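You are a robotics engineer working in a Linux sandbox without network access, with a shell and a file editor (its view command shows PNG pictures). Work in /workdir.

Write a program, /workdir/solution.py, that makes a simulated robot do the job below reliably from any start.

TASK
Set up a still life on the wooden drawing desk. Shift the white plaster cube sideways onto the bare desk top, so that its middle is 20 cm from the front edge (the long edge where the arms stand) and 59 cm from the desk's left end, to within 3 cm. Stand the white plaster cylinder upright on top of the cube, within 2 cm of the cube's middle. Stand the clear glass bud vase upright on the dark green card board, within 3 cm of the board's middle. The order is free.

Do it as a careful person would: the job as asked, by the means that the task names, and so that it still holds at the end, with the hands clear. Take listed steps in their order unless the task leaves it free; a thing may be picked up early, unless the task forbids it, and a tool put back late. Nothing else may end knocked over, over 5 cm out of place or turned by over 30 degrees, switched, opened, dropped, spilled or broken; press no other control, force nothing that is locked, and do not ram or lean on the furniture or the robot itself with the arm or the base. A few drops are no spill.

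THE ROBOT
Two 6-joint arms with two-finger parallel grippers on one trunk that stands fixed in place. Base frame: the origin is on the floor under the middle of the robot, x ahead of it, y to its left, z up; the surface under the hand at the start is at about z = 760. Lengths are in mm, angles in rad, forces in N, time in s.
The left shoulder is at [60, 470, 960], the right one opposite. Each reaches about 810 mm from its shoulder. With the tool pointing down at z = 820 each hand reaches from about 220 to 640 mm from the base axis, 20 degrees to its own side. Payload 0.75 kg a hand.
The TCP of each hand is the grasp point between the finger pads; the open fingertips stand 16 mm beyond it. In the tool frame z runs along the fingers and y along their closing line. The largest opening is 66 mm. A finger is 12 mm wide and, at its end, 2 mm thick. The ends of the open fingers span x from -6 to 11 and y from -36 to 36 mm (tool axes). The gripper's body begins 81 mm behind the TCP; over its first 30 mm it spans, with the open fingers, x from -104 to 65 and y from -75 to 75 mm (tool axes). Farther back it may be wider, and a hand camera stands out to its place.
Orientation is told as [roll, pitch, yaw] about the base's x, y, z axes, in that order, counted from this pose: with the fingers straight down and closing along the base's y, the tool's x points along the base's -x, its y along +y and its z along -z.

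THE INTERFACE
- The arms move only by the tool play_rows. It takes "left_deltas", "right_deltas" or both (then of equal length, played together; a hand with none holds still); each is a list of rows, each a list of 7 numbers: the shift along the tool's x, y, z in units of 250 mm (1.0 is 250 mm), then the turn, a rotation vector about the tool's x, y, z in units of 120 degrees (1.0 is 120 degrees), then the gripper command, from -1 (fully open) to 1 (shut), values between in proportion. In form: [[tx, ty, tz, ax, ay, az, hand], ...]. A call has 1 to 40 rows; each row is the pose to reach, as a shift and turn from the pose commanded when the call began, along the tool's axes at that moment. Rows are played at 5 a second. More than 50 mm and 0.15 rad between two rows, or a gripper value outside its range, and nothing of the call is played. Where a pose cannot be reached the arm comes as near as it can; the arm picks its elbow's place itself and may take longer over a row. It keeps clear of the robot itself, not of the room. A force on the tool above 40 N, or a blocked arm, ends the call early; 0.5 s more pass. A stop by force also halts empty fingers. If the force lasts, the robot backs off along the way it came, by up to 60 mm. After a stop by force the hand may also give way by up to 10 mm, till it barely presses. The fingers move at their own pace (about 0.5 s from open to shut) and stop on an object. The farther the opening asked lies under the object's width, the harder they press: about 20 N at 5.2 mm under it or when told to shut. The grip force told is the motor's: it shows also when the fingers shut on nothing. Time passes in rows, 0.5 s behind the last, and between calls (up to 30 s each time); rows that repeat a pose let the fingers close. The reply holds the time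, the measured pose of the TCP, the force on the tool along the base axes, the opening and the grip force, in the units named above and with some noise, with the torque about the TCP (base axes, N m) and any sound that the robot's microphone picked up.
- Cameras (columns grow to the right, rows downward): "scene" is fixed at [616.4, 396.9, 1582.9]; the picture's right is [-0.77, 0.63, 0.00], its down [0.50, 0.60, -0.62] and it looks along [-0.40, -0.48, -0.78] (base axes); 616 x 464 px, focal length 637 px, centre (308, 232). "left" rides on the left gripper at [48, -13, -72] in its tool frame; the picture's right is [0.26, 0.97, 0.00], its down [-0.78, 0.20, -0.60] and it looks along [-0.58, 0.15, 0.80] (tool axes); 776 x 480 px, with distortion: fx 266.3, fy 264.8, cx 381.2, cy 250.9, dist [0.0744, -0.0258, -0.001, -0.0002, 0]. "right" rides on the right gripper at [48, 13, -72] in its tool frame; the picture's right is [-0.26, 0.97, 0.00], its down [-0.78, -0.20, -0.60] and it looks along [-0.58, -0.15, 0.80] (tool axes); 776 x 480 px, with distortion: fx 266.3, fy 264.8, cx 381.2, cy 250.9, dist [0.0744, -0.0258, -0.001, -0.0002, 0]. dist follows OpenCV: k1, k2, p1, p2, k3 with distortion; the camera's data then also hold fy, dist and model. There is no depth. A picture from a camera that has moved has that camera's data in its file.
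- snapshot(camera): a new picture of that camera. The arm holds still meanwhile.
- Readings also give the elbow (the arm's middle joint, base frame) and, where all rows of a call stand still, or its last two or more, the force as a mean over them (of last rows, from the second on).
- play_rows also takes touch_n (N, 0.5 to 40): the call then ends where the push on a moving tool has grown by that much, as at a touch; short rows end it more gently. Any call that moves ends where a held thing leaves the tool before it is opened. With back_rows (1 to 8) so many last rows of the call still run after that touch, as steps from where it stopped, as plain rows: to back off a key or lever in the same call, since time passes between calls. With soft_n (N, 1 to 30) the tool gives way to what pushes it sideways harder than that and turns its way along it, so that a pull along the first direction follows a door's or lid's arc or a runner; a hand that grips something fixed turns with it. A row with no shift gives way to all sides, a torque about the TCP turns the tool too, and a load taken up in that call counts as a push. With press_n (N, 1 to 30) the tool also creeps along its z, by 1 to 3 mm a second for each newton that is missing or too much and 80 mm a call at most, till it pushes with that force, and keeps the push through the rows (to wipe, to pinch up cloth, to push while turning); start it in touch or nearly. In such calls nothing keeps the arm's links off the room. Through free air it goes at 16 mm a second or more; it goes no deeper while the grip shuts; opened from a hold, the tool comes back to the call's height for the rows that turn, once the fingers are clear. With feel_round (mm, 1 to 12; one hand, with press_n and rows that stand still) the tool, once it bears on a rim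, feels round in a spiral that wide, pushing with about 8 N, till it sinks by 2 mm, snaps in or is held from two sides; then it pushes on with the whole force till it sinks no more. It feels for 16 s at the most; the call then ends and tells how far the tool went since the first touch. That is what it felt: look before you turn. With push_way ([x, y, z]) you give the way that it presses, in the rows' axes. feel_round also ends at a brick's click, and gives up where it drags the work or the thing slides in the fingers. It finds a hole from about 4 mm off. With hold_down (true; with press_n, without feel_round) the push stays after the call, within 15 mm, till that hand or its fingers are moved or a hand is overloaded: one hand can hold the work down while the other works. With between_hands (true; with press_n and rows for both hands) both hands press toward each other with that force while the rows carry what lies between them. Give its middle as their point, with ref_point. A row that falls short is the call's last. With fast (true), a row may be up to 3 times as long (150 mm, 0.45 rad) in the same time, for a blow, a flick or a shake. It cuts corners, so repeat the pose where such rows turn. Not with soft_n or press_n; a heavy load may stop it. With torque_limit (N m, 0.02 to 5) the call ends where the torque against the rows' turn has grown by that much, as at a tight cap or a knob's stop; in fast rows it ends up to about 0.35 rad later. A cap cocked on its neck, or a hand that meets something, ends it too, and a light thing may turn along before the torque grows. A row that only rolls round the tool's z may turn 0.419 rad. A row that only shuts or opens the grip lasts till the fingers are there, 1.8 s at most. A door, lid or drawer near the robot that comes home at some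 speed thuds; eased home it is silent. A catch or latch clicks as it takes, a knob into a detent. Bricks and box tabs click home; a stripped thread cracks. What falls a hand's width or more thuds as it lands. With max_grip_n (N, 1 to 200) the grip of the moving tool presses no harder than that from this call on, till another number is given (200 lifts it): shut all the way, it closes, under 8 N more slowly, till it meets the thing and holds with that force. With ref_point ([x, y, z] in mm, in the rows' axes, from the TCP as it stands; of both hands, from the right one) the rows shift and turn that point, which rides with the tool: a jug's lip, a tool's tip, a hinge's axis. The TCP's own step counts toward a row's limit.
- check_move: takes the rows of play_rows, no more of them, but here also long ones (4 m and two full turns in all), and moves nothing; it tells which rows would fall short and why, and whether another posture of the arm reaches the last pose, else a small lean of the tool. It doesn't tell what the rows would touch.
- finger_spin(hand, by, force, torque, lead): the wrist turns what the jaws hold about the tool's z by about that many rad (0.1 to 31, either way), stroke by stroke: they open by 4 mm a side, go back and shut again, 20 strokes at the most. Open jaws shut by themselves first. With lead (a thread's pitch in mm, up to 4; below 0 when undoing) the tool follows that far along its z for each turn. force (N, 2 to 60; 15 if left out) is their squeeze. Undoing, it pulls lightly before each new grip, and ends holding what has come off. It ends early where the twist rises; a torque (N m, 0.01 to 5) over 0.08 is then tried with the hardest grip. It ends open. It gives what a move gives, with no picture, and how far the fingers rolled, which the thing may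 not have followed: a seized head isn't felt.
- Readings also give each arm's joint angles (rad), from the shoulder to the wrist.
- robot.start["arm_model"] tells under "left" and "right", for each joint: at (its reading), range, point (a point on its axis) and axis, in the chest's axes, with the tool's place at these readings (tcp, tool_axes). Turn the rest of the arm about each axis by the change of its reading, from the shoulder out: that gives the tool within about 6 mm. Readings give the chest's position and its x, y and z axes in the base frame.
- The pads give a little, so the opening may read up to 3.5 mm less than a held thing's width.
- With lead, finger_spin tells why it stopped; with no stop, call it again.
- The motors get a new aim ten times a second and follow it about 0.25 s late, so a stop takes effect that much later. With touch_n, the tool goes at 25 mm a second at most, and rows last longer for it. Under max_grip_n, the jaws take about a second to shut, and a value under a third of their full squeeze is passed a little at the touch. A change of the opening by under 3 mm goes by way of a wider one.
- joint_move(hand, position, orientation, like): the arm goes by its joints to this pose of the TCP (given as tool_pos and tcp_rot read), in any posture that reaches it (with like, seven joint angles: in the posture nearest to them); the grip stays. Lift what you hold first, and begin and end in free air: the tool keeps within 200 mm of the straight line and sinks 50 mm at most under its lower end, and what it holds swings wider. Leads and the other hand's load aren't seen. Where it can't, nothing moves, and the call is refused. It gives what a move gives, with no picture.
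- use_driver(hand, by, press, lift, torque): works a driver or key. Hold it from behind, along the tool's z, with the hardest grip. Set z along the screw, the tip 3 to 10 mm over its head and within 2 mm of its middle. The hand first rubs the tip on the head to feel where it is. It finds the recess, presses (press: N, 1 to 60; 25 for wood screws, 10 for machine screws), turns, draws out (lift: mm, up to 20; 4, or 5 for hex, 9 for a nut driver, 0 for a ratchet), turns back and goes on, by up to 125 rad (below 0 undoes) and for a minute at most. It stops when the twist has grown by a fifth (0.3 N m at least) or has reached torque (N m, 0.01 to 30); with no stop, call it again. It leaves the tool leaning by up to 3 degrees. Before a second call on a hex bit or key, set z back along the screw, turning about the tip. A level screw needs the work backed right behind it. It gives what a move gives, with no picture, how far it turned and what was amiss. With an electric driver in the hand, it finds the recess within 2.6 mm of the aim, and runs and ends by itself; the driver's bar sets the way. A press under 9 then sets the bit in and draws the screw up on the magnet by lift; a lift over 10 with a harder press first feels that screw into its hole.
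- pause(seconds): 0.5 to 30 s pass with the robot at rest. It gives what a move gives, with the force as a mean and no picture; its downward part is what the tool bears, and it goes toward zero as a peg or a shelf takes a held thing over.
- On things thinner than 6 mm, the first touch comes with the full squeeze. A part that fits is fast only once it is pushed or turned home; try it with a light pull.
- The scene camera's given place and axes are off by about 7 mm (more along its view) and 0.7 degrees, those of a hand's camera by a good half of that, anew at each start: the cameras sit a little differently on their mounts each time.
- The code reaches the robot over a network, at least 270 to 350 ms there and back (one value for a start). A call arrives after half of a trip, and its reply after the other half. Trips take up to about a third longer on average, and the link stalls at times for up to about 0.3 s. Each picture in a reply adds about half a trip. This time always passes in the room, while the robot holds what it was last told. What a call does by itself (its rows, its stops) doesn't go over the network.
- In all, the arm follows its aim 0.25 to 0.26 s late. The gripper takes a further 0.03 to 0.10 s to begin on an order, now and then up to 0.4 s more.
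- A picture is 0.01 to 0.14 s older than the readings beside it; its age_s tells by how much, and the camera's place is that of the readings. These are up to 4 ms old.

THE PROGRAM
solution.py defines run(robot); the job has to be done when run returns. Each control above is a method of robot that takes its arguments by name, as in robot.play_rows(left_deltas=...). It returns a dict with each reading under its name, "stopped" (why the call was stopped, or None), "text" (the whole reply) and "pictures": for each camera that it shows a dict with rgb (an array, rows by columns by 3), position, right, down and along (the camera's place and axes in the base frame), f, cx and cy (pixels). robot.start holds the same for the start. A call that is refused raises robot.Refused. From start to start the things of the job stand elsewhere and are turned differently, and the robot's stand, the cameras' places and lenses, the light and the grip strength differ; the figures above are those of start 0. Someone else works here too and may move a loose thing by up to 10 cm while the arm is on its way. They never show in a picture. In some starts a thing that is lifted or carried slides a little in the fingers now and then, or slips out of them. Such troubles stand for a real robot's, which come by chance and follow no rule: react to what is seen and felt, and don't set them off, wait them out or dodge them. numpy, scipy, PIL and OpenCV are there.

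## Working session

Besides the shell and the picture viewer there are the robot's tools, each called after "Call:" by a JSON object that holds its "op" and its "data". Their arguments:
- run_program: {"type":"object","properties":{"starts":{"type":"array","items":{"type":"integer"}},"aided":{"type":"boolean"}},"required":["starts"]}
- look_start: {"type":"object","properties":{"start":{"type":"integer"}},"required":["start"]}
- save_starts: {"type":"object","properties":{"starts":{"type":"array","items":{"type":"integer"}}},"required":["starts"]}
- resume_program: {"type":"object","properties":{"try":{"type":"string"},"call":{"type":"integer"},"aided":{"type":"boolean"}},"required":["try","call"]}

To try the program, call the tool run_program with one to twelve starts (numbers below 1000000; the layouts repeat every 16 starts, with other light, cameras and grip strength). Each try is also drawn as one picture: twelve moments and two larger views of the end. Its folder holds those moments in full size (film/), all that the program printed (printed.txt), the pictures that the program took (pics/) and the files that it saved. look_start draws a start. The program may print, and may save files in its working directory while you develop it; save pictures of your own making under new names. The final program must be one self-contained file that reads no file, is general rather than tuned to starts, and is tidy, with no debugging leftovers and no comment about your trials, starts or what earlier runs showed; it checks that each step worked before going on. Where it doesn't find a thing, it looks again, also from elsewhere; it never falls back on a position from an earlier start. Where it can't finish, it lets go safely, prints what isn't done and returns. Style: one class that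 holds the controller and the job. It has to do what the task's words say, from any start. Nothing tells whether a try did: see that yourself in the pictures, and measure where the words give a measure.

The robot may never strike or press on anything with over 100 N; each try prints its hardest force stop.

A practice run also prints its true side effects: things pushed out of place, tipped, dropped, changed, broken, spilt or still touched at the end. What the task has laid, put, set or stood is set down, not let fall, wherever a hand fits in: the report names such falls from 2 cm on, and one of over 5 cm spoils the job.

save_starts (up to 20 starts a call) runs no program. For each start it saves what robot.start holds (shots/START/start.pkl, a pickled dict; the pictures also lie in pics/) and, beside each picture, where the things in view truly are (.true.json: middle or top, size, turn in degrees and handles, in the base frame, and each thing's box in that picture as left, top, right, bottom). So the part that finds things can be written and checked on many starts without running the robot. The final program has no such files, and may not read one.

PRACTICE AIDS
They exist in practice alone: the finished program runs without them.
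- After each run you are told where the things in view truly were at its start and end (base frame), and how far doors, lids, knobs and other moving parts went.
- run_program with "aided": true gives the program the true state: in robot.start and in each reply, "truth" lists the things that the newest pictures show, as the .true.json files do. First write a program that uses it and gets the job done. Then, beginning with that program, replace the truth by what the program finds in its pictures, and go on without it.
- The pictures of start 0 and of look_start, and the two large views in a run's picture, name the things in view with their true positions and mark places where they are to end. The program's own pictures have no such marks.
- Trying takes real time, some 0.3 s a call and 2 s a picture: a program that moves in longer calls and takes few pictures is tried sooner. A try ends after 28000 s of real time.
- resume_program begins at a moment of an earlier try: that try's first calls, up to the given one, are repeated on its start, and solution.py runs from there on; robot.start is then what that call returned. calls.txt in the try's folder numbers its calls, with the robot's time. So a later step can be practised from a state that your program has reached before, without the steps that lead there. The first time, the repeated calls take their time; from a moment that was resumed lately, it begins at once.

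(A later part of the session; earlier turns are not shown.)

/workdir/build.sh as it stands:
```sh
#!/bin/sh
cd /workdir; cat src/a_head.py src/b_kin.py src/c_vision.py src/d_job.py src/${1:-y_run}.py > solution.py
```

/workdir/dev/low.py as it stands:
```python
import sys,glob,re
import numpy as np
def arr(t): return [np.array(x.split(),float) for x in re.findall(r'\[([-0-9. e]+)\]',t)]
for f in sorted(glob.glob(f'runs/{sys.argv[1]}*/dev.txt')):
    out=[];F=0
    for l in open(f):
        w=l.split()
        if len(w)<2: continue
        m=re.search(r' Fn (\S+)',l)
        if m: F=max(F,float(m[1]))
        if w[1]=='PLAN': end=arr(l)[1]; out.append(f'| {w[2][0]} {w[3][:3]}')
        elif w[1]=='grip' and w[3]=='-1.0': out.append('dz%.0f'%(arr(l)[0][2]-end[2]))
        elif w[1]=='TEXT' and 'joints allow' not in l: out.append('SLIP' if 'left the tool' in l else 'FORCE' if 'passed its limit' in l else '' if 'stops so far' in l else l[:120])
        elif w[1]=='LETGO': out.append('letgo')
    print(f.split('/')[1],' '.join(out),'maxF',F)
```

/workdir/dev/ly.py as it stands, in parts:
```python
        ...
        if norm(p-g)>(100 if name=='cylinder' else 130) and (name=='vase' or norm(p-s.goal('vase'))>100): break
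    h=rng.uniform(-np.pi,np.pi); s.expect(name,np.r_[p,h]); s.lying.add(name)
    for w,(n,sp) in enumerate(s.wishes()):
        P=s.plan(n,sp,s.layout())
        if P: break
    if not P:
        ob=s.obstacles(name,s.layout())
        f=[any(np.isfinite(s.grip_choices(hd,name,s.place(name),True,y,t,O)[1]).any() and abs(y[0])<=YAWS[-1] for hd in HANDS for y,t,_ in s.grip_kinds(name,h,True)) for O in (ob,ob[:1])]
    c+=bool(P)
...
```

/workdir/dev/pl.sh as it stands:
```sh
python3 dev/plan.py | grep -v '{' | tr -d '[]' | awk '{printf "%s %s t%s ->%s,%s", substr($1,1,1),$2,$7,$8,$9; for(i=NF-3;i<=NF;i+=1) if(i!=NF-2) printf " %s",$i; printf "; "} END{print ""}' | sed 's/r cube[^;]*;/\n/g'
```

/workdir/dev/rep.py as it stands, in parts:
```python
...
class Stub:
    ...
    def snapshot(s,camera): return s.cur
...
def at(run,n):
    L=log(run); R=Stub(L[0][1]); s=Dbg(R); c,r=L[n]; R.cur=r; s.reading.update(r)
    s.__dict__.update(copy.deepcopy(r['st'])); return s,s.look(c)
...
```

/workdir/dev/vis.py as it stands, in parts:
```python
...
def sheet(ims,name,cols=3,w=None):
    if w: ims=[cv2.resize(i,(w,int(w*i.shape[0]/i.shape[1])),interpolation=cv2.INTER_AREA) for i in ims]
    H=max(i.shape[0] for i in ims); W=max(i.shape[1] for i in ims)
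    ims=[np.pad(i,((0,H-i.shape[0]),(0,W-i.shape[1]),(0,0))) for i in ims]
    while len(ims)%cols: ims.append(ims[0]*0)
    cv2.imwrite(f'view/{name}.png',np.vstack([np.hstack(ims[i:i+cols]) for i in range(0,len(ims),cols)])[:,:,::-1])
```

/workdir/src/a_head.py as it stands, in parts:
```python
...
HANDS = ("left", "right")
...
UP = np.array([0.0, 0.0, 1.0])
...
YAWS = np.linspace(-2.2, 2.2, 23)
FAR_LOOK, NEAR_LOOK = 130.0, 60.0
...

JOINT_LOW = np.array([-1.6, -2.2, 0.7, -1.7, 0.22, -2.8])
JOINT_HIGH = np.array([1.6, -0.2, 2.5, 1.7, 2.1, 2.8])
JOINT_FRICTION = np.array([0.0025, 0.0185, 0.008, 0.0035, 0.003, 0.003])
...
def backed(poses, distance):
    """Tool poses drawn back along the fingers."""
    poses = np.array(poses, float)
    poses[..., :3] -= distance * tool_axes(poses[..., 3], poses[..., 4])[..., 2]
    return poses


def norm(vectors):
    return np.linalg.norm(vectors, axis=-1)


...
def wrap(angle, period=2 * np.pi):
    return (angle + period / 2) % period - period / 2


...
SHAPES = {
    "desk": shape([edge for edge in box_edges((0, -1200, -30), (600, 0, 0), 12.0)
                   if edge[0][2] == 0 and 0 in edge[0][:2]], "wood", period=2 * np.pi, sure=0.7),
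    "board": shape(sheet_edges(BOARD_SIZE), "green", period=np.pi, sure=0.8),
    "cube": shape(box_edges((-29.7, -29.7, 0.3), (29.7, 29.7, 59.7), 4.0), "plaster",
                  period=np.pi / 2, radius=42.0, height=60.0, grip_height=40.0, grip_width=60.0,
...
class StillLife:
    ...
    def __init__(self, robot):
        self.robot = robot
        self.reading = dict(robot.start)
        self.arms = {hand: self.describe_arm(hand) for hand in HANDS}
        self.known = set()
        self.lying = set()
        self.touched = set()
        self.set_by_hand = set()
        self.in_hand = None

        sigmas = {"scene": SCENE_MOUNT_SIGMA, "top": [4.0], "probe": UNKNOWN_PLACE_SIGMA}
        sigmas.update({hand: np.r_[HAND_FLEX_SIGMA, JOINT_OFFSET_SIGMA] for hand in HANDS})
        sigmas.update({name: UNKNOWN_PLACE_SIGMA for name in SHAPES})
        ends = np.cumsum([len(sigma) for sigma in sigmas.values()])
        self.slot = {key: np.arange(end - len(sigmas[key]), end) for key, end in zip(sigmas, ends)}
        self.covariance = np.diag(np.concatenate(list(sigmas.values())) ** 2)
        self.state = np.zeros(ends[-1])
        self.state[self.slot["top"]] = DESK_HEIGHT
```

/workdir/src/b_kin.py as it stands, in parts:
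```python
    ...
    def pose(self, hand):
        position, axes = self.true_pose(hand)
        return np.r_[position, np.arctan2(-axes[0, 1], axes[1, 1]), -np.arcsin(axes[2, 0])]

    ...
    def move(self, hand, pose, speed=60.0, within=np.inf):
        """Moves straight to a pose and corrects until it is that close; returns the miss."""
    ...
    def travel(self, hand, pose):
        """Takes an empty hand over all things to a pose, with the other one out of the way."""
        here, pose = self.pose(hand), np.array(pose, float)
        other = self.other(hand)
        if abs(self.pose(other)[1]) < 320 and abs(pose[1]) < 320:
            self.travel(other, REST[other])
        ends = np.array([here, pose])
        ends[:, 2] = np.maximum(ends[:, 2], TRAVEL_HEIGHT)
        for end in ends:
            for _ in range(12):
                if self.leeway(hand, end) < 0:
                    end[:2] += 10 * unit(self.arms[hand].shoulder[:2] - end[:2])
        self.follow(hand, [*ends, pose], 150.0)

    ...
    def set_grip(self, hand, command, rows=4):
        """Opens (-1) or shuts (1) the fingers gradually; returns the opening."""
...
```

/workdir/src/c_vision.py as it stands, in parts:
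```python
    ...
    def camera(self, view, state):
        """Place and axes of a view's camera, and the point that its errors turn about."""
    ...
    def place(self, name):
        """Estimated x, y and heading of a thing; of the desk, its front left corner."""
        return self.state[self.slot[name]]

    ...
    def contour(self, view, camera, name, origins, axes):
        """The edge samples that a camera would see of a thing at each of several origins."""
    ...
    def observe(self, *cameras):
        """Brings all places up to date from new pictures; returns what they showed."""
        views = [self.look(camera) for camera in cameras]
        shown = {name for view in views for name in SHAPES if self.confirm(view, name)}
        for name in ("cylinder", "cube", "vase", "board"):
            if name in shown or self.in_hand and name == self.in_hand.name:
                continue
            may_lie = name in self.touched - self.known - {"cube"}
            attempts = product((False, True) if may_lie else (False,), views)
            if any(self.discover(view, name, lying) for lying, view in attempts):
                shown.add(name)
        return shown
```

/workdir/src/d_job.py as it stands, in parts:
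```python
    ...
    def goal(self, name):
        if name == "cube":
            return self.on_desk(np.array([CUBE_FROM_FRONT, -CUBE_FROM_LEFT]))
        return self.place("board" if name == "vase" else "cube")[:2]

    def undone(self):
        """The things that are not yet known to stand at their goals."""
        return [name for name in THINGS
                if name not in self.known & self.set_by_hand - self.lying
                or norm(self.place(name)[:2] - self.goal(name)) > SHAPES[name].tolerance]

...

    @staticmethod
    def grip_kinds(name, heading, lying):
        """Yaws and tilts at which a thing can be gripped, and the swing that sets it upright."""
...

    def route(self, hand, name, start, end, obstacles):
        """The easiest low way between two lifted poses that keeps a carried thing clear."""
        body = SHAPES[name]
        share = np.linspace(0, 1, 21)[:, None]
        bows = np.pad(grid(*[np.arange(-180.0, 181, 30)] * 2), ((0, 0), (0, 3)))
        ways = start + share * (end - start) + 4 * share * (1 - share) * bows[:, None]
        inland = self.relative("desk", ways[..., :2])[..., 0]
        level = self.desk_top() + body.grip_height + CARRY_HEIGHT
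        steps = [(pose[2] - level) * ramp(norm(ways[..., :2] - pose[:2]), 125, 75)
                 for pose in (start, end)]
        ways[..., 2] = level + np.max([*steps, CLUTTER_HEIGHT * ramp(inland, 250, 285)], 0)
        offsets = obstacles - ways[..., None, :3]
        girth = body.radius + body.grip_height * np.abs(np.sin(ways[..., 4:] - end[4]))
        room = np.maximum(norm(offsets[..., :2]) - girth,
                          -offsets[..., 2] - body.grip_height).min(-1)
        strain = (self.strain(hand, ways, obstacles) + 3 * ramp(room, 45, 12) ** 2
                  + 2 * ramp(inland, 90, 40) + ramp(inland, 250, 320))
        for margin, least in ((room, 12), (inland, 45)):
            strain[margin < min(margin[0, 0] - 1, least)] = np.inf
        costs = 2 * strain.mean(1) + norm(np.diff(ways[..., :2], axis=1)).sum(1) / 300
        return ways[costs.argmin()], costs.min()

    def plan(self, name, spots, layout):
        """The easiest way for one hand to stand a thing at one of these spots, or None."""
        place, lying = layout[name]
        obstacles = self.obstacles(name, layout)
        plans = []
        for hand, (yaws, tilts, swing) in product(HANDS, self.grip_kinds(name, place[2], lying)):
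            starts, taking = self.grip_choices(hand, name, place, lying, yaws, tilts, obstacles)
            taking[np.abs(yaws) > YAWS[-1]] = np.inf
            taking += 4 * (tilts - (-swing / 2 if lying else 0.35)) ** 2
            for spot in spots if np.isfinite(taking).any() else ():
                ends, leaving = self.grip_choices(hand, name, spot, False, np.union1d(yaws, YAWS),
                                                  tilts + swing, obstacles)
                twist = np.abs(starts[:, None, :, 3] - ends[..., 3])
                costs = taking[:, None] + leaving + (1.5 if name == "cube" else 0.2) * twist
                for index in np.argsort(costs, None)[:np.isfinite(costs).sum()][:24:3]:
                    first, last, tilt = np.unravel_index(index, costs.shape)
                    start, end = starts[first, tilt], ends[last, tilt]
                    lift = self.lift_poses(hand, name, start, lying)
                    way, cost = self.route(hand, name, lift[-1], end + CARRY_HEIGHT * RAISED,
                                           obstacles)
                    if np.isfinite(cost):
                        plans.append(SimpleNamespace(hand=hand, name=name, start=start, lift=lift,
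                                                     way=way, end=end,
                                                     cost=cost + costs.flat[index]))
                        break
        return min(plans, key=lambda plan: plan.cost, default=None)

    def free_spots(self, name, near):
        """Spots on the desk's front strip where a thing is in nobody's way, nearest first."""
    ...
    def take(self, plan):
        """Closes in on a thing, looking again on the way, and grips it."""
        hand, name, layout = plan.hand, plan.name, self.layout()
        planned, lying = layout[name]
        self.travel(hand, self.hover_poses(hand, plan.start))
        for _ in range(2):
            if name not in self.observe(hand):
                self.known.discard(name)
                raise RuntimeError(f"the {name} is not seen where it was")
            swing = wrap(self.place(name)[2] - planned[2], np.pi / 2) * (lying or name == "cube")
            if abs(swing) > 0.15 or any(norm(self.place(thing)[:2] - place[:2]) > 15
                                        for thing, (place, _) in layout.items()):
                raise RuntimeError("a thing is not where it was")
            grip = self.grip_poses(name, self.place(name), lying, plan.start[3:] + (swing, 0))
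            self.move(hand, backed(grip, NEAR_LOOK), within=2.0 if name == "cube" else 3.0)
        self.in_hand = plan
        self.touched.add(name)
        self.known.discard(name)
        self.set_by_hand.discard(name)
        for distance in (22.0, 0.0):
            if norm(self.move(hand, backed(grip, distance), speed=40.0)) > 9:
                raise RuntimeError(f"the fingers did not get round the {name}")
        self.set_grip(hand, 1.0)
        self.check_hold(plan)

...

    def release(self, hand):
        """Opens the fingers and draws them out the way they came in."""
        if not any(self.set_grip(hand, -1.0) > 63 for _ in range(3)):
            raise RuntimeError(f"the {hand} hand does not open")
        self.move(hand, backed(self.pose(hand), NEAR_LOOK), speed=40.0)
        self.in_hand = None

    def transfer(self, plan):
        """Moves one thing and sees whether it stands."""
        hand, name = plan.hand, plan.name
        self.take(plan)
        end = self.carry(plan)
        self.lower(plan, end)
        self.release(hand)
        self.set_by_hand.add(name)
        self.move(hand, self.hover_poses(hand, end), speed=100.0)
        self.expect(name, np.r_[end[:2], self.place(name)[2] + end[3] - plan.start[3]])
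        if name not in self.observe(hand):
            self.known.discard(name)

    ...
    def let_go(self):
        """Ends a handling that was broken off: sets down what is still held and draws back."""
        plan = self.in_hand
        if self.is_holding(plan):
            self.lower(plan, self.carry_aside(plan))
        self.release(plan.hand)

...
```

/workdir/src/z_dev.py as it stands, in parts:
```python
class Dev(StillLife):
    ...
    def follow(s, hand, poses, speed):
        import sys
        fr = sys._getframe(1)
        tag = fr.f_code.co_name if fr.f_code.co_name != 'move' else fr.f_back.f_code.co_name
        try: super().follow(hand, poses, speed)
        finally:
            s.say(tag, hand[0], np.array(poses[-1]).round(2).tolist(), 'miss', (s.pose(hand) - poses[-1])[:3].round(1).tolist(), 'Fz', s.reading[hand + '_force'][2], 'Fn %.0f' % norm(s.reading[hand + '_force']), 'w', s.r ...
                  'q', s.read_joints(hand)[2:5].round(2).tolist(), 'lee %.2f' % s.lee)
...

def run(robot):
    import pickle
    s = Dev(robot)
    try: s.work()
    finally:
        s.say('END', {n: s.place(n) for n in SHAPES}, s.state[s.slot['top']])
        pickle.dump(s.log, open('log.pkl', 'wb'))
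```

View /workdir/view/rep.png

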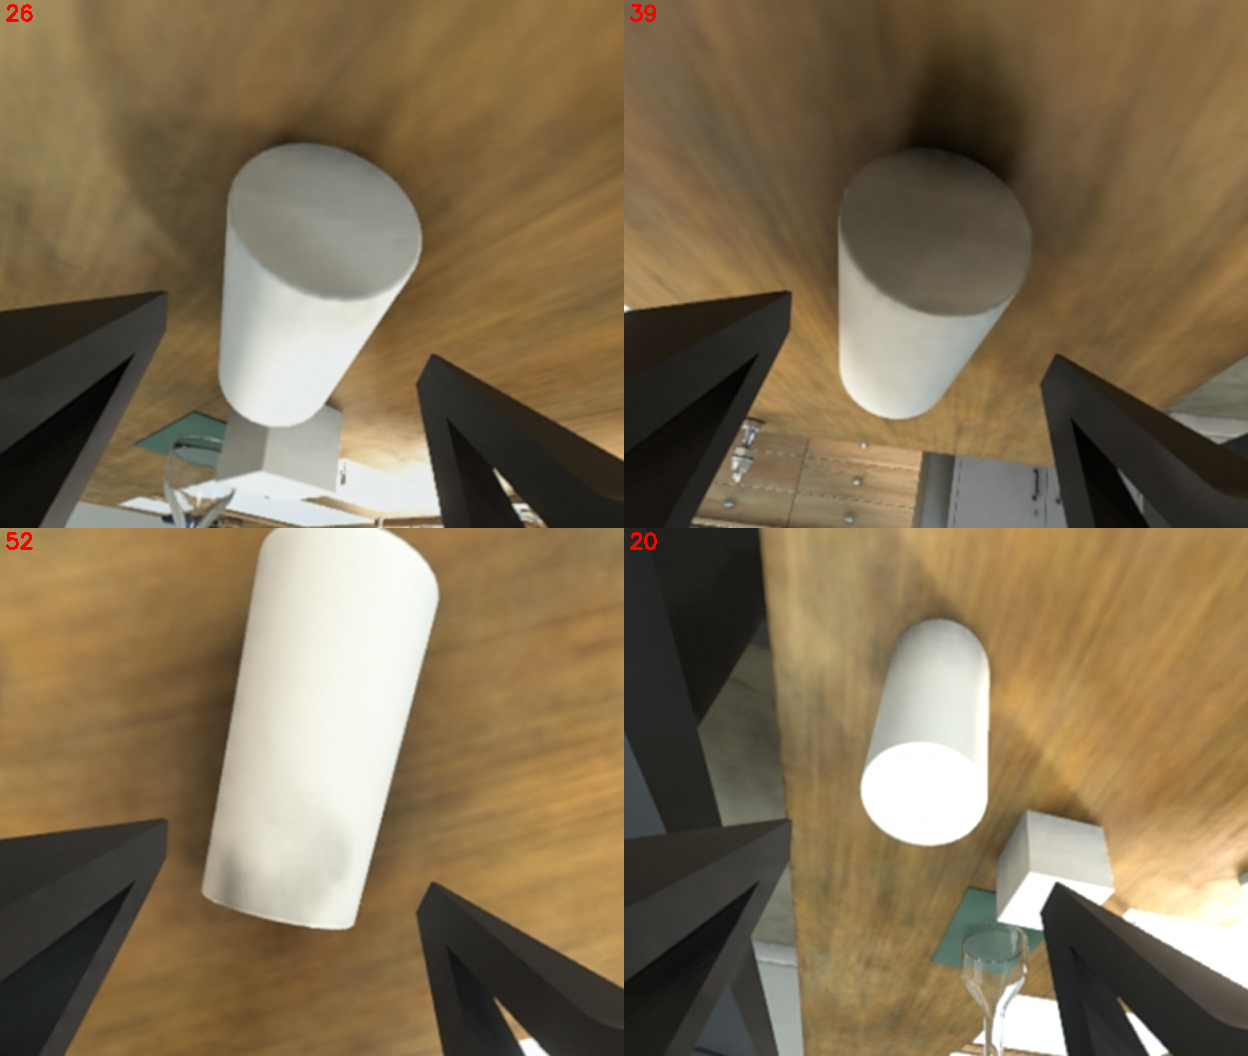

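```bash
cd /workdir && python3 - <<'E'
p='src/a_head.py'; t=open(p).read()
t=t.replace('0.7, -1.7, 0.22','0.7, -2.6, 0.22').replace('2.5, 1.7, 2.1','2.5, 2.6, 2.1')
t=t.replace('        self.touched = set()\n','        self.left_at = {}\n')
open(p,'w').write(t)
p='src/b_kin.py'; t=open(p).read()
t=t.replace('''        for end in ends:
''','''        ends[:, 4] = np.clip(ends[:, 4], -0.5, 0.7)
        for end in ends:
''')
open(p,'w').write(t)
p='src/c_vision.py'; t=open(p).read()
t=t.replace('name in self.touched - self.known - {"cube"}','name in set(self.left_at) - self.known - {"cube"}')
open(p,'w').write(t)
p='src/d_job.py'; t=open(p).read()
a=t.index('    @staticmethod\n    def grip_kinds'); b=t.index('    def route(')
t=t[:a]+'''    def grip_kinds(self, name, place, lying):
        """Ways to grip a thing: yaws, tilts, the swing that sets it upright, and a cost by tilt.

        The cylinder's ends look alike; its top is taken to be the one that fell farther.
        """
        heading = place[2]
        if not lying:
            yaws = wrap(heading + np.arange(4) * np.pi / 2) if name == "cube" else YAWS
            yield yaws, STANDING_TILTS, 0.0, 4 * (STANDING_TILTS - 0.35) ** 2
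            return
        fall = place[:2] - self.left_at[name]
        if name == "cylinder" and fall @ (np.cos(heading), np.sin(heading)) < 0:
            heading += np.pi
        for upended, sense in product((0, 1) if name == "cylinder" else (0,), (1, -1)):
            yaw = wrap(heading + np.pi * (upended + (sense < 0)))
            yield ([yaw], -sense * LYING_TILTS, sense * np.pi / 2,
                   2 * (LYING_TILTS - 0.7) ** 2 + 12 * upended)

'''+t[b:]
t=t.replace('''        for hand, (yaws, tilts, swing) in product(HANDS, self.grip_kinds(name, place[2], lying)):''','''        for hand, kind in product(HANDS, self.grip_kinds(name, place, lying)):
            yaws, tilts, swing, by_tilt = kind''')
t=t.replace('''            taking += 4 * (tilts - (-swing / 2 if lying else 0.35)) ** 2
''','')
t=t.replace('''                costs = taking[:, None] + leaving + (1.5 if name == "cube" else 0.2) * twist''','''                twist *= 1.5 if name == "cube" else 0.2
                costs = taking[:, None] + leaving + twist + by_tilt''')
t=t.replace('        self.touched.add(name)\n','')
a=t.index('    def release('); b=t.index('    def transfer(')
t=t[:a]+'''    def release(self, plan):
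        """Notes where the thing's base is, opens the fingers and draws them straight out."""
        hand, here = plan.hand, self.pose(plan.hand)
        along_thing = here - (0, 0, 0, 0, plan.end[4])
        self.left_at[plan.name] = backed(along_thing, -SHAPES[plan.name].grip_height)[:2]
        if not any(self.set_grip(hand, -1.0) > 63 for _ in range(3)):
            raise RuntimeError(f"the {hand} hand does not open")
        self.move(hand, backed(self.pose(hand), NEAR_LOOK), speed=40.0)
        self.in_hand = None

'''+t[b:]
t=t.replace('self.release(hand)','self.release(plan)').replace('self.release(plan.hand)','self.release(plan)')
open(p,'w').write(t)

t=open('dev/ly.py').read()
t=t.replace("s.lying.add(name)","s.lying.add(name); s.left_at[name]=p-[np.cos(h),np.sin(h)]")
t=t.replace("for y,t,_ in s.grip_kinds(name,h,True)","for y,t,_,_ in list(s.grip_kinds(name,s.place(name),True))[:2]").replace("        if P: break\n","        if P and P.cost>12: P=None\n")
open('dev/ly.py','w').write(t)
E
python3 dev/ly.py | cut -c1-1500; sh dev/pl.sh | cut -c1-200 | head -8
```

```text
Traceback (most recent call last):
  File "/workdir/dev/ly.py", line 14, in <module>
    P=s.plan(n,sp,s.layout())
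  File "solution.py", line 870, in plan
    for index in np.argsort(costs, None)[:np.isfinite(costs).sum()][:24:3]:
              ^^^^^^^^^^^^^^^^^^^^^^^^^^^^^^^^^^^^^^^^^^^^^^^^^^^
  File "solution.py", line 840, in grip_kinds
    inland = self.relative("desk", ways[..., :2])[..., 0]
                               ^^^^^^^^^^^
NameError: name 'LYING_TILTS' is not defined
Traceback (most recent call last):
  File "/workdir/dev/plan.py", line 31, in <module>
    try: sim(s)
         ~~~^^^
  File "/workdir/dev/plan.py", line 23, in sim
    t=time.time(); p=s.next_plan(); out.append(p)
                     ~~~~~~~~~~~^^
  File "solution.py", line 927, in next_plan
  File "solution.py", line 870, in plan
    for index in np.argsort(costs, None)[:np.isfinite(costs).sum()][:24:3]:
              ^^^^^^^^^^^^^^^^^^^^^^^^^^^^^^^^^^^^^^^^^^^^^^^^^^^
  File "solution.py", line 833, in grip_kinds
NameError: name 'STANDING_TILTS' is not defined
```

```bash
cd /workdir && sed -i 's/^YAWS = .*/&\nSTANDING_TILTS = np.radians(np.arange(5, 41, 5))\nLYING_TILTS = np.radians(np.arange(5, 61, 5))/' src/a_head.py && python3 dev/ly.py | cut -c1-1500; sh dev/pl.sh | cut -c1-200 | head -8
```

```text
cylinder 45 512,147,-72:NONE00 502,155,-40:NONE00 532,73,26:NONE00 553,195,-94:NONE00 515,-47,-59:NONE00 335,-49,-34:NONE01 584,26,-142:NONE01 587,80,-27:NONE00 591,-114,131:NONE00 581,-104,84:NONE00 540,155,-87:NONE00 305,45,31:NONE01 512,-46,-43:NONE00 599,6,-114:NONE01 467,89,-148:NONE01
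vase 9 526,208,150:NONE11 513,140,-1:NONE00 366,110,-66:NONE01 412,221,-147:NONE11 597,-145,167:NONE01 453,285,-157:NONE11 411,277,101:NONE11 516,-145,75:NONE00 541,176,-64:NONE00 320,147,127:NONE11 309,176,116:NONE11 595,199,-27:NONE00 544,316,1:NONE00 531,235,-9:NONE00 512,175,-74:NONE00 341,8,-26:NONE00 304,296,66:NONE11 551,226,30:NONE00 281,180,25:NONE11 548,278,-54:NONE00 435,-124,81:NONE01 522,-145,71:NONE00 412,-149,63:NONE01 534,-86,4:NONE00 273,181,78:NONE11 341,-112,27:NONE01 380,326,153:NONE11 363,67,71:NONE11 470,279,-57:NONE11 387,187,31:NONE11 374,267,-141:NONE11 335,199,52:NONE11 523,-197,-53:NONE11 366,203,116:NONE11 501,164,121:NONE11 532,119,149:NONE11 500,-97,89:NONE01 360,325,-85:NONE11 553,-150,31:NONE00 538,183,173:NONE11 481,271,121:NONE11 488,272,47:NONE11 383,164,-119:NONE11 458,205,-140:NONE11 492,121,31:NONE00 334,172,70:NONE11 375,265,62:NONE11 419,247,-5:NONE11 364,130,124:NONE11 316,266,142:NONE11 334,-137,49:NONE01

 l vase t0.35 ->365.,20. 0.56 0.43 8.1s; r vase t0.44 ->480.,-160. 0.94 0.42 0.1s; l cylinder t0.61 ->470.,-20. 1.63 0.23 0.1s; 
 l cylinder t0.61 ->470.,-20. 1.43 0.23 10.8s; l vase t0.44 ->340.,-30. 1.20 0.40 4.9s; r vase t0.35 ->480.,-160. 0.84 0.57 0.1s; 
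 l cylinder t0.44 ->420.,30. 0.89 0.32 6.0s; l vase t0.44 ->315.,70. 1.24 0.32 3.9s; r vase t0.52 ->430.,-110. 1.29 0.22 0.1s; 
 l cylinder t0.44 ->420.,30. 0.79 0.33 14.9s; l vase t0.61 ->315.,-80. 2.44 0.18 6.0s; r vase t0.35 ->430.,-110. 0.40 0.59 0.1s; 
 l cylinder t0.44 ->420.,30. 0.80 0.39 11.9s; l vase t0.44 ->315.,-30. 1.62 0.31 5.6s; r vase t0.35 ->430.,-110. 0.49 0.58 0.1s; 
 r cylinder t0.61 ->470.,-20. 1.31 0.33 7.9s; l vase t0.44 ->340.,-30. 0.98 0.40 6.3s; r vase t0.35 ->480.,-160. 0.84 0.57 0.1s; 
 l vase t0.35 ->315.,70. 1.61 0.54 8.7s; r vase t0.44 ->430.,-110. 1.00 0.31 0.1s; l cylinder t0.44 ->420.,30. 0.90 0.32 0.2s; 
```

```bash
cd /workdir && python3 - <<'E'
t=open('src/z_dev.py').read()
t=t.replace('def run(robot):','''MOST_STEPS = 70
class Drop(Dev):
    left = 5; cut = None; away = False; flip = 0
    def truth(s):
        return {t['name']: t for t in s.robot.snapshot(camera='scene').get('truth', [])}.get('plaster cylinder')
    def play(s, hand, rows, **k):
        if s.cut and len(rows) > 6 and s.arms[hand].grip > 0:
            rows = [list(r) for r in rows]; s.cut = None
            for r in rows[-5:]: r[6] = -0.70
            rows += [rows[-1][:6] + [1.]] * 2
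        super().play(hand, rows, **k)
    def carry(s, plan):
        if not hasattr(s, 'rng'): s.rng = np.random.default_rng(int(s.robot.start['pictures']['scene']['rgb'].sum()))
        if plan.name != 'cylinder' or s.lying or not s.left or norm(plan.end[:2] - s.goal('cylinder')) > 15 or norm(plan.end - plan.start) < 60: return super().carry(plan)
        s.left -= 1; d = s.rng.uniform(0, 90)
        s.follow(plan.hand, plan.lift, 60.)
        way = plan.way[:max(4, (norm(plan.way[:, :2] - plan.end[:2]) > d).sum())]
        s.cut = True; s.follow(plan.hand, way[1:], 90.); s.cut = None
        print('DROP at', (s.pose(plan.hand)[:3] - np.r_[plan.end[:2], 828]).round()); raise RuntimeError('harness')
    def wishes(s):
        if s.away:
            sp = [p for p in s.free_spots('cylinder', s.goal('cube') + [s.rng.uniform(-130, 20), 150])]
            return [('cylinder', sp[:3])]
        return super().wishes()
    def transfer(s, plan):
        ly = plan.name in s.lying
        if ly: print(' lying', (s.place('cylinder') - np.r_[s.goal('cube'), 0]).round(1), 'along %.0f' % abs((s.place('cylinder')[:2] - s.left_at['cylinder']) @ [np.cos(s.place('cylinder')[2]), np.sin(s.place('cylinder')[2])]), plan.hand, plan.start[3:], 'cost %.1f' % plan.cost)
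        super().transfer(plan); s.away = False
        if ly:
            t = s.truth()
            if t: print('  ->', 'FLIPPED' if (t['tilt'] > 135) != s.flip else 'right', t['tilt'], (np.array(t['centre'][:2]) - plan.end[:2]).round()); s.flip = t['tilt'] > 135
        if s.left and not s.undone(): s.away = True; s.set_by_hand.discard('cylinder')


def run(robot):''').replace('s = Dev(robot)','s = Drop(robot)')
open('src/z_drop.py','w').write(t)
E
./build.sh z_drop
```

```text
(no output)
```

Call:
{"op": "run_program", "data": {"starts": [8,15,9], "aided": true}}

```text
start 8: the program ran to its end; ended at 662 s after 274 calls; force stops 0; side effects: plaster cylinder tipped; picture: runs/012_start8/film.png
truly, at the start (base frame, mm): plaster cube middle [430.0, -160.0, 792.0], turned -90.0 degrees; desk front strip top [355.0, -115.0, 760.0], turned -90.0 degrees; plaster cylinder middle [411.0, 111.0, 810.0], turned -96.0 degrees; bud vase middle [513.0, 2.0, 835.0], turned 151.0 degrees; mount board middle [430.0, -160.0, 761.0], turned -90.0 degrees; push pin middle [555.0, 154.0, 773.0], turned -90.0 degrees; push pin middle [538.0, -211.0, 773.0], turned -90.0 degrees; push pin middle [538.0, -79.0, 773.0], turned -90.0 degrees; eraser middle [600.0, -5.0, 766.0], turned -20.0 degrees; pencil study sheet middle [635.0, -145.0, 760.0], its own corners [[530.0, -71.0, 760.0], [530.0, -219.0, 760.0], [740.0, -219.0, 760.0], [740.0, -71.0, 760.0]], 100% lying open
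truly, at the end (base frame, mm): plaster cube middle [424.0, -21.0, 790.0], turned -78.0 degrees; desk front strip top [355.0, -115.0, 760.0], turned -90.0 degrees; plaster cylinder middle [425.0, -22.0, 870.0], turned -5.0 degrees; bud vase middle [428.0, -160.0, 837.0], turned 176.0 degrees; mount board middle [430.0, -160.0, 761.0], turned -90.0 degrees; block magnet middle [563.0, 386.0, 763.0], turned -66.0 degrees; push pin middle [538.0, -211.0, 773.0], turned -90.0 degrees; wing nut middle [580.0, 517.0, 816.0], turned -90.0 degrees; washer middle [580.0, 517.0, 804.0], turned -90.0 degrees; washer middle [580.0, 517.0, 802.0], turned -90.0 degrees; hex lock nut middle [580.0, 517.0, 797.0], turned -90.0 degrees; push pin middle [555.0, 154.0, 773.0], turned -90.0 degrees; spare sheet middle [660.0, -385.0, 760.0], its own corners [[509.0, -284.0, 760.0], [514.0, -494.0, 760.0], [811.0, -486.0, 760.0], [806.0, -276.0, 760.0]], 100% lying open; mount board middle [550.0, -635.0, 761.0], turned -87.0 degrees; push pin middle [538.0, -79.0, 773.0], turned -90.0 degrees
truly, parts that move: tool drawer slides from 0 (shut) to 300 (open) mm: 0 at the start, 0 to 0 on the way, 0 at the end
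Trouble: the cylinder is not seen where it was.
DROP at [ -1.  39. 100.]
Trouble: harness.
Trouble: the left arm was stopped: stopped in row 8 (left hand): the held thing left the tool; the commanded pose is now the measured one.
DROP at [  1.  15. 104.]
Trouble: harness.
 lying [75.4 97.4  0.1] along 78 left [0.06 0.79] cost 13.1
  -> FLIPPED 180 [11. -2.]
DROP at [  7.  47. 104.]
Trouble: harness.
DROP at [ 15.  61. 105.]
Trouble: harness.
The still life is set up.

start 15: the program ran to its end; ended at 734 s after 320 calls; force stops 0; side effects: none; picture: runs/012_start15/film.png
truly, at the start (base frame, mm): plaster cube middle [430.0, -60.0, 792.0], turned -90.0 degrees; desk front strip top [355.0, -15.0, 760.0], turned -90.0 degrees; plaster cylinder middle [311.0, 182.0, 810.0], turned -28.0 degrees; bud vase middle [458.0, 196.0, 835.0], turned 164.0 degrees; mount board middle [430.0, -60.0, 761.0], turned -90.0 degrees; push pin middle [538.0, -111.0, 773.0], turned -90.0 degrees; push pin middle [538.0, 21.0, 773.0], turned -90.0 degrees; pencil study sheet middle [635.0, -45.0, 760.0], its own corners [[530.0, 29.0, 760.0], [530.0, -119.0, 760.0], [740.0, -119.0, 760.0], [740.0, 29.0, 760.0]], 100% lying open; tool drawer middle [425.0, -320.0, 665.0], slid to 0.0 (shut 0.0, open 300.0); eraser middle [600.0, 95.0, 766.0], turned -20.0 degrees; spare sheet middle [660.0, -285.0, 760.0], its own corners [[509.0, -184.0, 760.0], [514.0, -394.0, 760.0], [811.0, -386.0, 760.0], [806.0, -176.0, 760.0]], 100% lying open
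truly, at the end (base frame, mm): plaster cube middle [436.0, 72.0, 790.0], turned -91.0 degrees; desk front strip top [355.0, -15.0, 760.0], turned -90.0 degrees; plaster cylinder middle [439.0, 71.0, 870.0], turned -165.0 degrees; bud vase middle [430.0, -61.0, 837.0], turned 175.0 degrees; mount board middle [430.0, -60.0, 761.0], turned -90.0 degrees; block magnet middle [563.0, 486.0, 763.0], turned -66.0 degrees; mount board middle [550.0, -535.0, 761.0], turned -87.0 degrees; push pin middle [538.0, -111.0, 773.0], turned -90.0 degrees; wing nut middle [580.0, 617.0, 816.0], turned -90.0 degrees; washer middle [580.0, 617.0, 804.0], turned -90.0 degrees; washer middle [580.0, 617.0, 802.0], turned -90.0 degrees; hex lock nut middle [580.0, 617.0, 797.0], turned -90.0 degrees; ruler middle [660.0, -425.0, 761.0], turned -2.0 degrees
truly, parts that move: tool drawer slides from 0 (shut) to 300 (open) mm: 0 at the start, 0 to 0 on the way, 0 at the end; pen drawer slides from 0 (shut) to 300 (open) mm: 0 at the start, 0 to 0 on the way, 0 at the end
DROP at [-38.  38.  98.]
Trouble: harness.
DROP at [-9.  9. 99.]
Trouble: harness.
 lying [-65.7  77.4   2.4] along 85 left [-0.75  0.26] cost 3.0
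  -> right 0 [-1.  7.]
DROP at [-9. 53. 97.]
Trouble: harness.
Trouble: a thing is not where it was.
DROP at [ 1. 37. 98.]
Trouble: harness.
 lying [-64.8 100.6   2.9] along 96 left [-0.28  0.7 ] cost 2.1
  -> right 0 [ -2. -20.]
DROP at [ 1. 65. 99.]
Trouble: harness.
The still life is set up.

start 9: the program ran to its end; ended at 386 s after 171 calls; force stops 0; side effects: none; picture: runs/012_start9/film.png
truly, at the start (base frame, mm): plaster cube middle [480.0, -160.0, 792.0], turned -90.0 degrees; desk front strip top [405.0, -115.0, 760.0], turned -90.0 degrees; plaster cylinder middle [505.0, 174.0, 810.0], turned 96.0 degrees; bud vase middle [454.0, 80.0, 835.0], turned -36.0 degrees; mount board middle [480.0, -160.0, 761.0], turned -90.0 degrees; push pin middle [588.0, -211.0, 773.0], turned -90.0 degrees; push pin middle [605.0, 154.0, 773.0], turned -90.0 degrees; push pin middle [588.0, -79.0, 773.0], turned -90.0 degrees; eraser middle [650.0, -5.0, 766.0], turned -20.0 degrees
truly, at the end (base frame, mm): plaster cube middle [471.0, -16.0, 790.0], turned -93.0 degrees; desk front strip top [405.0, -115.0, 760.0], turned -90.0 degrees; plaster cylinder middle [475.0, -18.0, 870.0], turned -158.0 degrees; bud vase middle [480.0, -158.0, 837.0], turned -35.0 degrees; mount board middle [480.0, -160.0, 761.0], turned -90.0 degrees; tool drawer middle [475.0, -420.0, 665.0], slid to 0.0 (shut 0.0, open 300.0); push pin middle [588.0, -211.0, 773.0], turned -90.0 degrees; block magnet middle [613.0, 386.0, 763.0], turned -66.0 degrees; wing nut middle [630.0, 517.0, 816.0], turned -90.0 degrees; washer middle [630.0, 517.0, 804.0], turned -90.0 degrees; washer middle [630.0, 517.0, 802.0], turned -90.0 degrees; hex lock nut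 middle [630.0, 517.0, 797.0], turned -90.0 degrees; pen drawer middle [475.0, 190.0, 665.0], slid to 0.0 (shut 0.0, open 300.0)
truly, parts that move: tool drawer slides from 0 (shut) to 300 (open) mm: 0 at the start, 0 to 0 on the way, 0 at the end; pen drawer slides from 0 (shut) to 300 (open) mm: 0 at the start, 0 to 0 on the way, 0 at the end
DROP at [  6.  41. 104.]
Trouble: harness.
DROP at [  4.  11. 107.]
Trouble: harness.
 lying [-55.5 186.7   1.4] along 158 left [ 1.37 -0.44] cost 1.6
  -> right 0 [7. 3.]
The still life is set up.
```

```bash
cd /workdir && python3 dev/low.py 012; grep -A60 'PLAN left cylinder.*-0.28  *0.7 ' runs/012_start15/dev.txt | grep -v 'vase\|board\|desk\|DISC  NO' | cut -c1-140 | sed 's/Fz.* w / w /' | awk 'NR<=19 || NR>22' | head -34
```

```text
012_start15 | r cub dz-1 | l vas dz0 | l cyl letgo dz38 | l cyl letgo dz40 | l cyl dz-5 | l cyl 333 TEXT ['left hand out of reach, approached as far as the arm can: row 16 (row 16: the arm is stretched; short by 11.0 dz0 | l cyl letgo dz39 | l cyl | l cyl letgo dz40 | l cyl dz-3 | l cyl dz-8 | l cyl dz-7 | l cyl letgo dz41 | l cyl dz-7 maxF 30.0
012_start8 | r cub dz-8 | r vas dz-12 | l cyl | l cyl letgo dz40 | l cyl SLIP letgo dz8 | l cyl letgo dz45 | l cub dz-3 | l cyl dz-4 | r cub dz-6 | l cyl letgo dz45 | l cyl letgo dz46 | l cyl dz3 maxF 27.0
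012_start9 | r cub dz-6 | l vas dz-14 | r vas dz-12 | l cyl letgo dz44 | l cyl letgo dz48 | l cyl dz-5 maxF 26.0
461 PLAN left cylinder [339.06 178.   785.14  -0.28   0.7 ] [436.2   68.79 886.14   1.4   -0.87] mid [357.63 243.39 863.14   0.56  -0.2 ] co
477 travel l [258.76, 201.13, 884.73, -0.28, 0.47] miss [-0.4, 1.0, 2.0]  w 66.0 q [2.15, 0.64, 0.66] lee 0.35
477 LOOK 50 left [258.47 202.59 886.6   -0.28   0.47]
477     50 cube conf  NO s0.92 v0.31 [434.51  69.89   1.54] 
477     50 cylinder conf lying ok s1.00 v1.00 [357.56 172.98   2.86] [356.67 173.03   2.86]
482 take l [302.31, 188.68, 831.2, -0.28, 0.7] miss [-0.5, -0.8, 0.1]  w 66.0 q [2.2, 1.56, 0.51] lee 0.29
482 LOOK 51 left [302.27 187.44 831.35  -0.29   0.7 ]
482     51 cylinder conf lying ok s0.89 v1.00 [357.89 172.02   2.86] [356.92 172.83   2.86]
484 take l [302.55, 188.45, 831.05, -0.28, 0.7] miss [0.6, -1.9, 0.1]  w 66.0 q [2.18, 1.53, 0.53] lee 0.30
487 take l [326.03, 181.71, 801.94, -0.28, 0.7] miss [0.4, 0.3, 0.1]  w 66.0 q [2.13, 1.73, 0.49] lee 0.28
489 take l [339.62, 177.8, 785.08, -0.28, 0.7] miss [0.5, -0.9, 0.7]  w 66.0 q [2.09, 1.81, 0.48] lee 0.27
492 grip left 1.0 52.6 31.9 [341.85 174.71 786.37  -0.29   0.7 ]
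495 carry l [339.06, 178.0, 863.14, -0.28, 0.47] miss [-3.9, 3.1, -3.5]  w 52.6 q [1.95, 0.58, 0.56] lee 0.22
496 carry l [339.06, 178.0, 863.14, -0.28, 0.47] miss [1.3, 0.3, 0.9]  w 52.6 q [1.94, 0.59, 0.54] lee 0.33
506 carry l [436.2, 68.79, 923.14, 1.4, -0.87] miss [0.1, -0.3, -0.2]  w 52.6 q [1.28, -0.99, 1.03] lee 0.33
506 LOOK 52 right [ 292.73 -369.49 1031.52    1.09    0.13]
506 LOOK 53 scene 
506     52 cube conf  ok s0.80 v0.94 [436.72  69.97   1.55] [436.35  68.84   1.54]
506     53 cube conf  NO s0.25 v0.89 [435.75  70.33   1.46] 
515 lower l [436.3, 68.76, 903.42, 1.4, -0.87] miss [-1.5, 1.1, -0.2]  w 52.6 q [1.31, -1.03, 1.0] lee 0.59
517 lower l [436.3, 68.76, 898.25, 1.4, -0.87] miss [0.3, 0.1, 0.9]  w 52.6 q [1.3, -1.04, 1.0] lee 0.59
519 lower l [436.3, 68.76, 894.11, 1.4, -0.87] miss [-0.4, -0.7, -0.6]  w 52.6 q [1.31, -1.04, 0.99] lee 0.58
520 lower l [436.3, 68.76, 888.55, 1.4, -0.87] miss [-0.3, -0.3, 1.3]  w 52.6 q [1.31, -1.06, 0.98] lee 0.57
522 lower l [436.3, 68.76, 884.89, 1.4, -0.87] miss [2.1, -1.2, 4.9]  w 52.6 q [1.31, -1.05, 0.98] lee 0.56
524 lower l [436.3, 68.76, 884.82, 1.4, -0.87] miss [1.0, -1.2, 3.8]  w 52.6 q [1.31, -1.06, 0.98] lee 0.56
526 grip left -1.0 65.7 0.0 [435.7   68.58 882.72   1.4   -0.88]
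529 release l [443.59, 114.02, 921.09, 1.4, -0.88] miss [-0.6, 0.4, -1.5]  w 65.7 q [1.37, -1.0, 1.08] lee 0.56
532 transfer l [436.3, 68.76, 1016.14, 1.4, -0.87] miss [-0.1, -0.5, 0.1]  w 65.7 q [1.13, -0.88, 1.17] lee 0.43
532 LOOK 54 left [ 436.92   67.38 1016.42    1.4    -0.87]
532     54 cylinder conf  ok s0.88 v0.53 [433.6   45.87   4.54] [433.61  45.89   4.54]
532     54 cube DISC  ok s1.00 v0.64 [436.01  69.13   1.55] [436.15  68.9    1.55]
532 PLAN left cylinder [433.72  46.13 886.01  -0.8    0.35] [436.15  68.9  886.01  -0.8    0.35] mid [434.94  57.52 923.01  -0.8    0.35] co
540 travel l [402.75, 78.03, 1008.17, -0.8, 0.35] miss [-0.7, 0.8, -0.3]  w 65.7 q [1.14, 0.04, 1.15] lee -0.46
540 LOOK 55 left [ 402.36   78.3  1007.85   -0.8     0.35]
```

```bash
cd /workdir && cat > dev/held.py <<'E'
import sys; sys.path.insert(0,'dev')
from rep import *
ims=[]
for a in sys.argv[1:]:
    if '_' in a: run=a; continue
    s,v=at(run,int(a)); p=s.in_hand; im=v.picture['rgb'].copy(); cam=s.camera(v,s.state)
    foot=s.pose(p.hand)[:3]-SHAPES[p.name].grip_height*UP
    e=s.contour(v,cam,p.name,foot[None],np.eye(3)); c=e.pixels.mean(0); k=4 if v.name=='scene' else 5
    M=np.array([[k,0,240-k*c[0]],[0,k,280-k*c[1]]]); im=cv2.warpAffine(im,M,(480,560),flags=cv2.INTER_CUBIC)
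    for u in e.pixels: cv2.circle(im,tuple(np.int32(M@np.r_[u,1])),1,(255,0,0),-1)
    ims.append(im)
sheet(ims,'rep',min(len(ims),4),None)
E
python3 dev/held.py 012_start15 52 53
```

```text
(no output)
```

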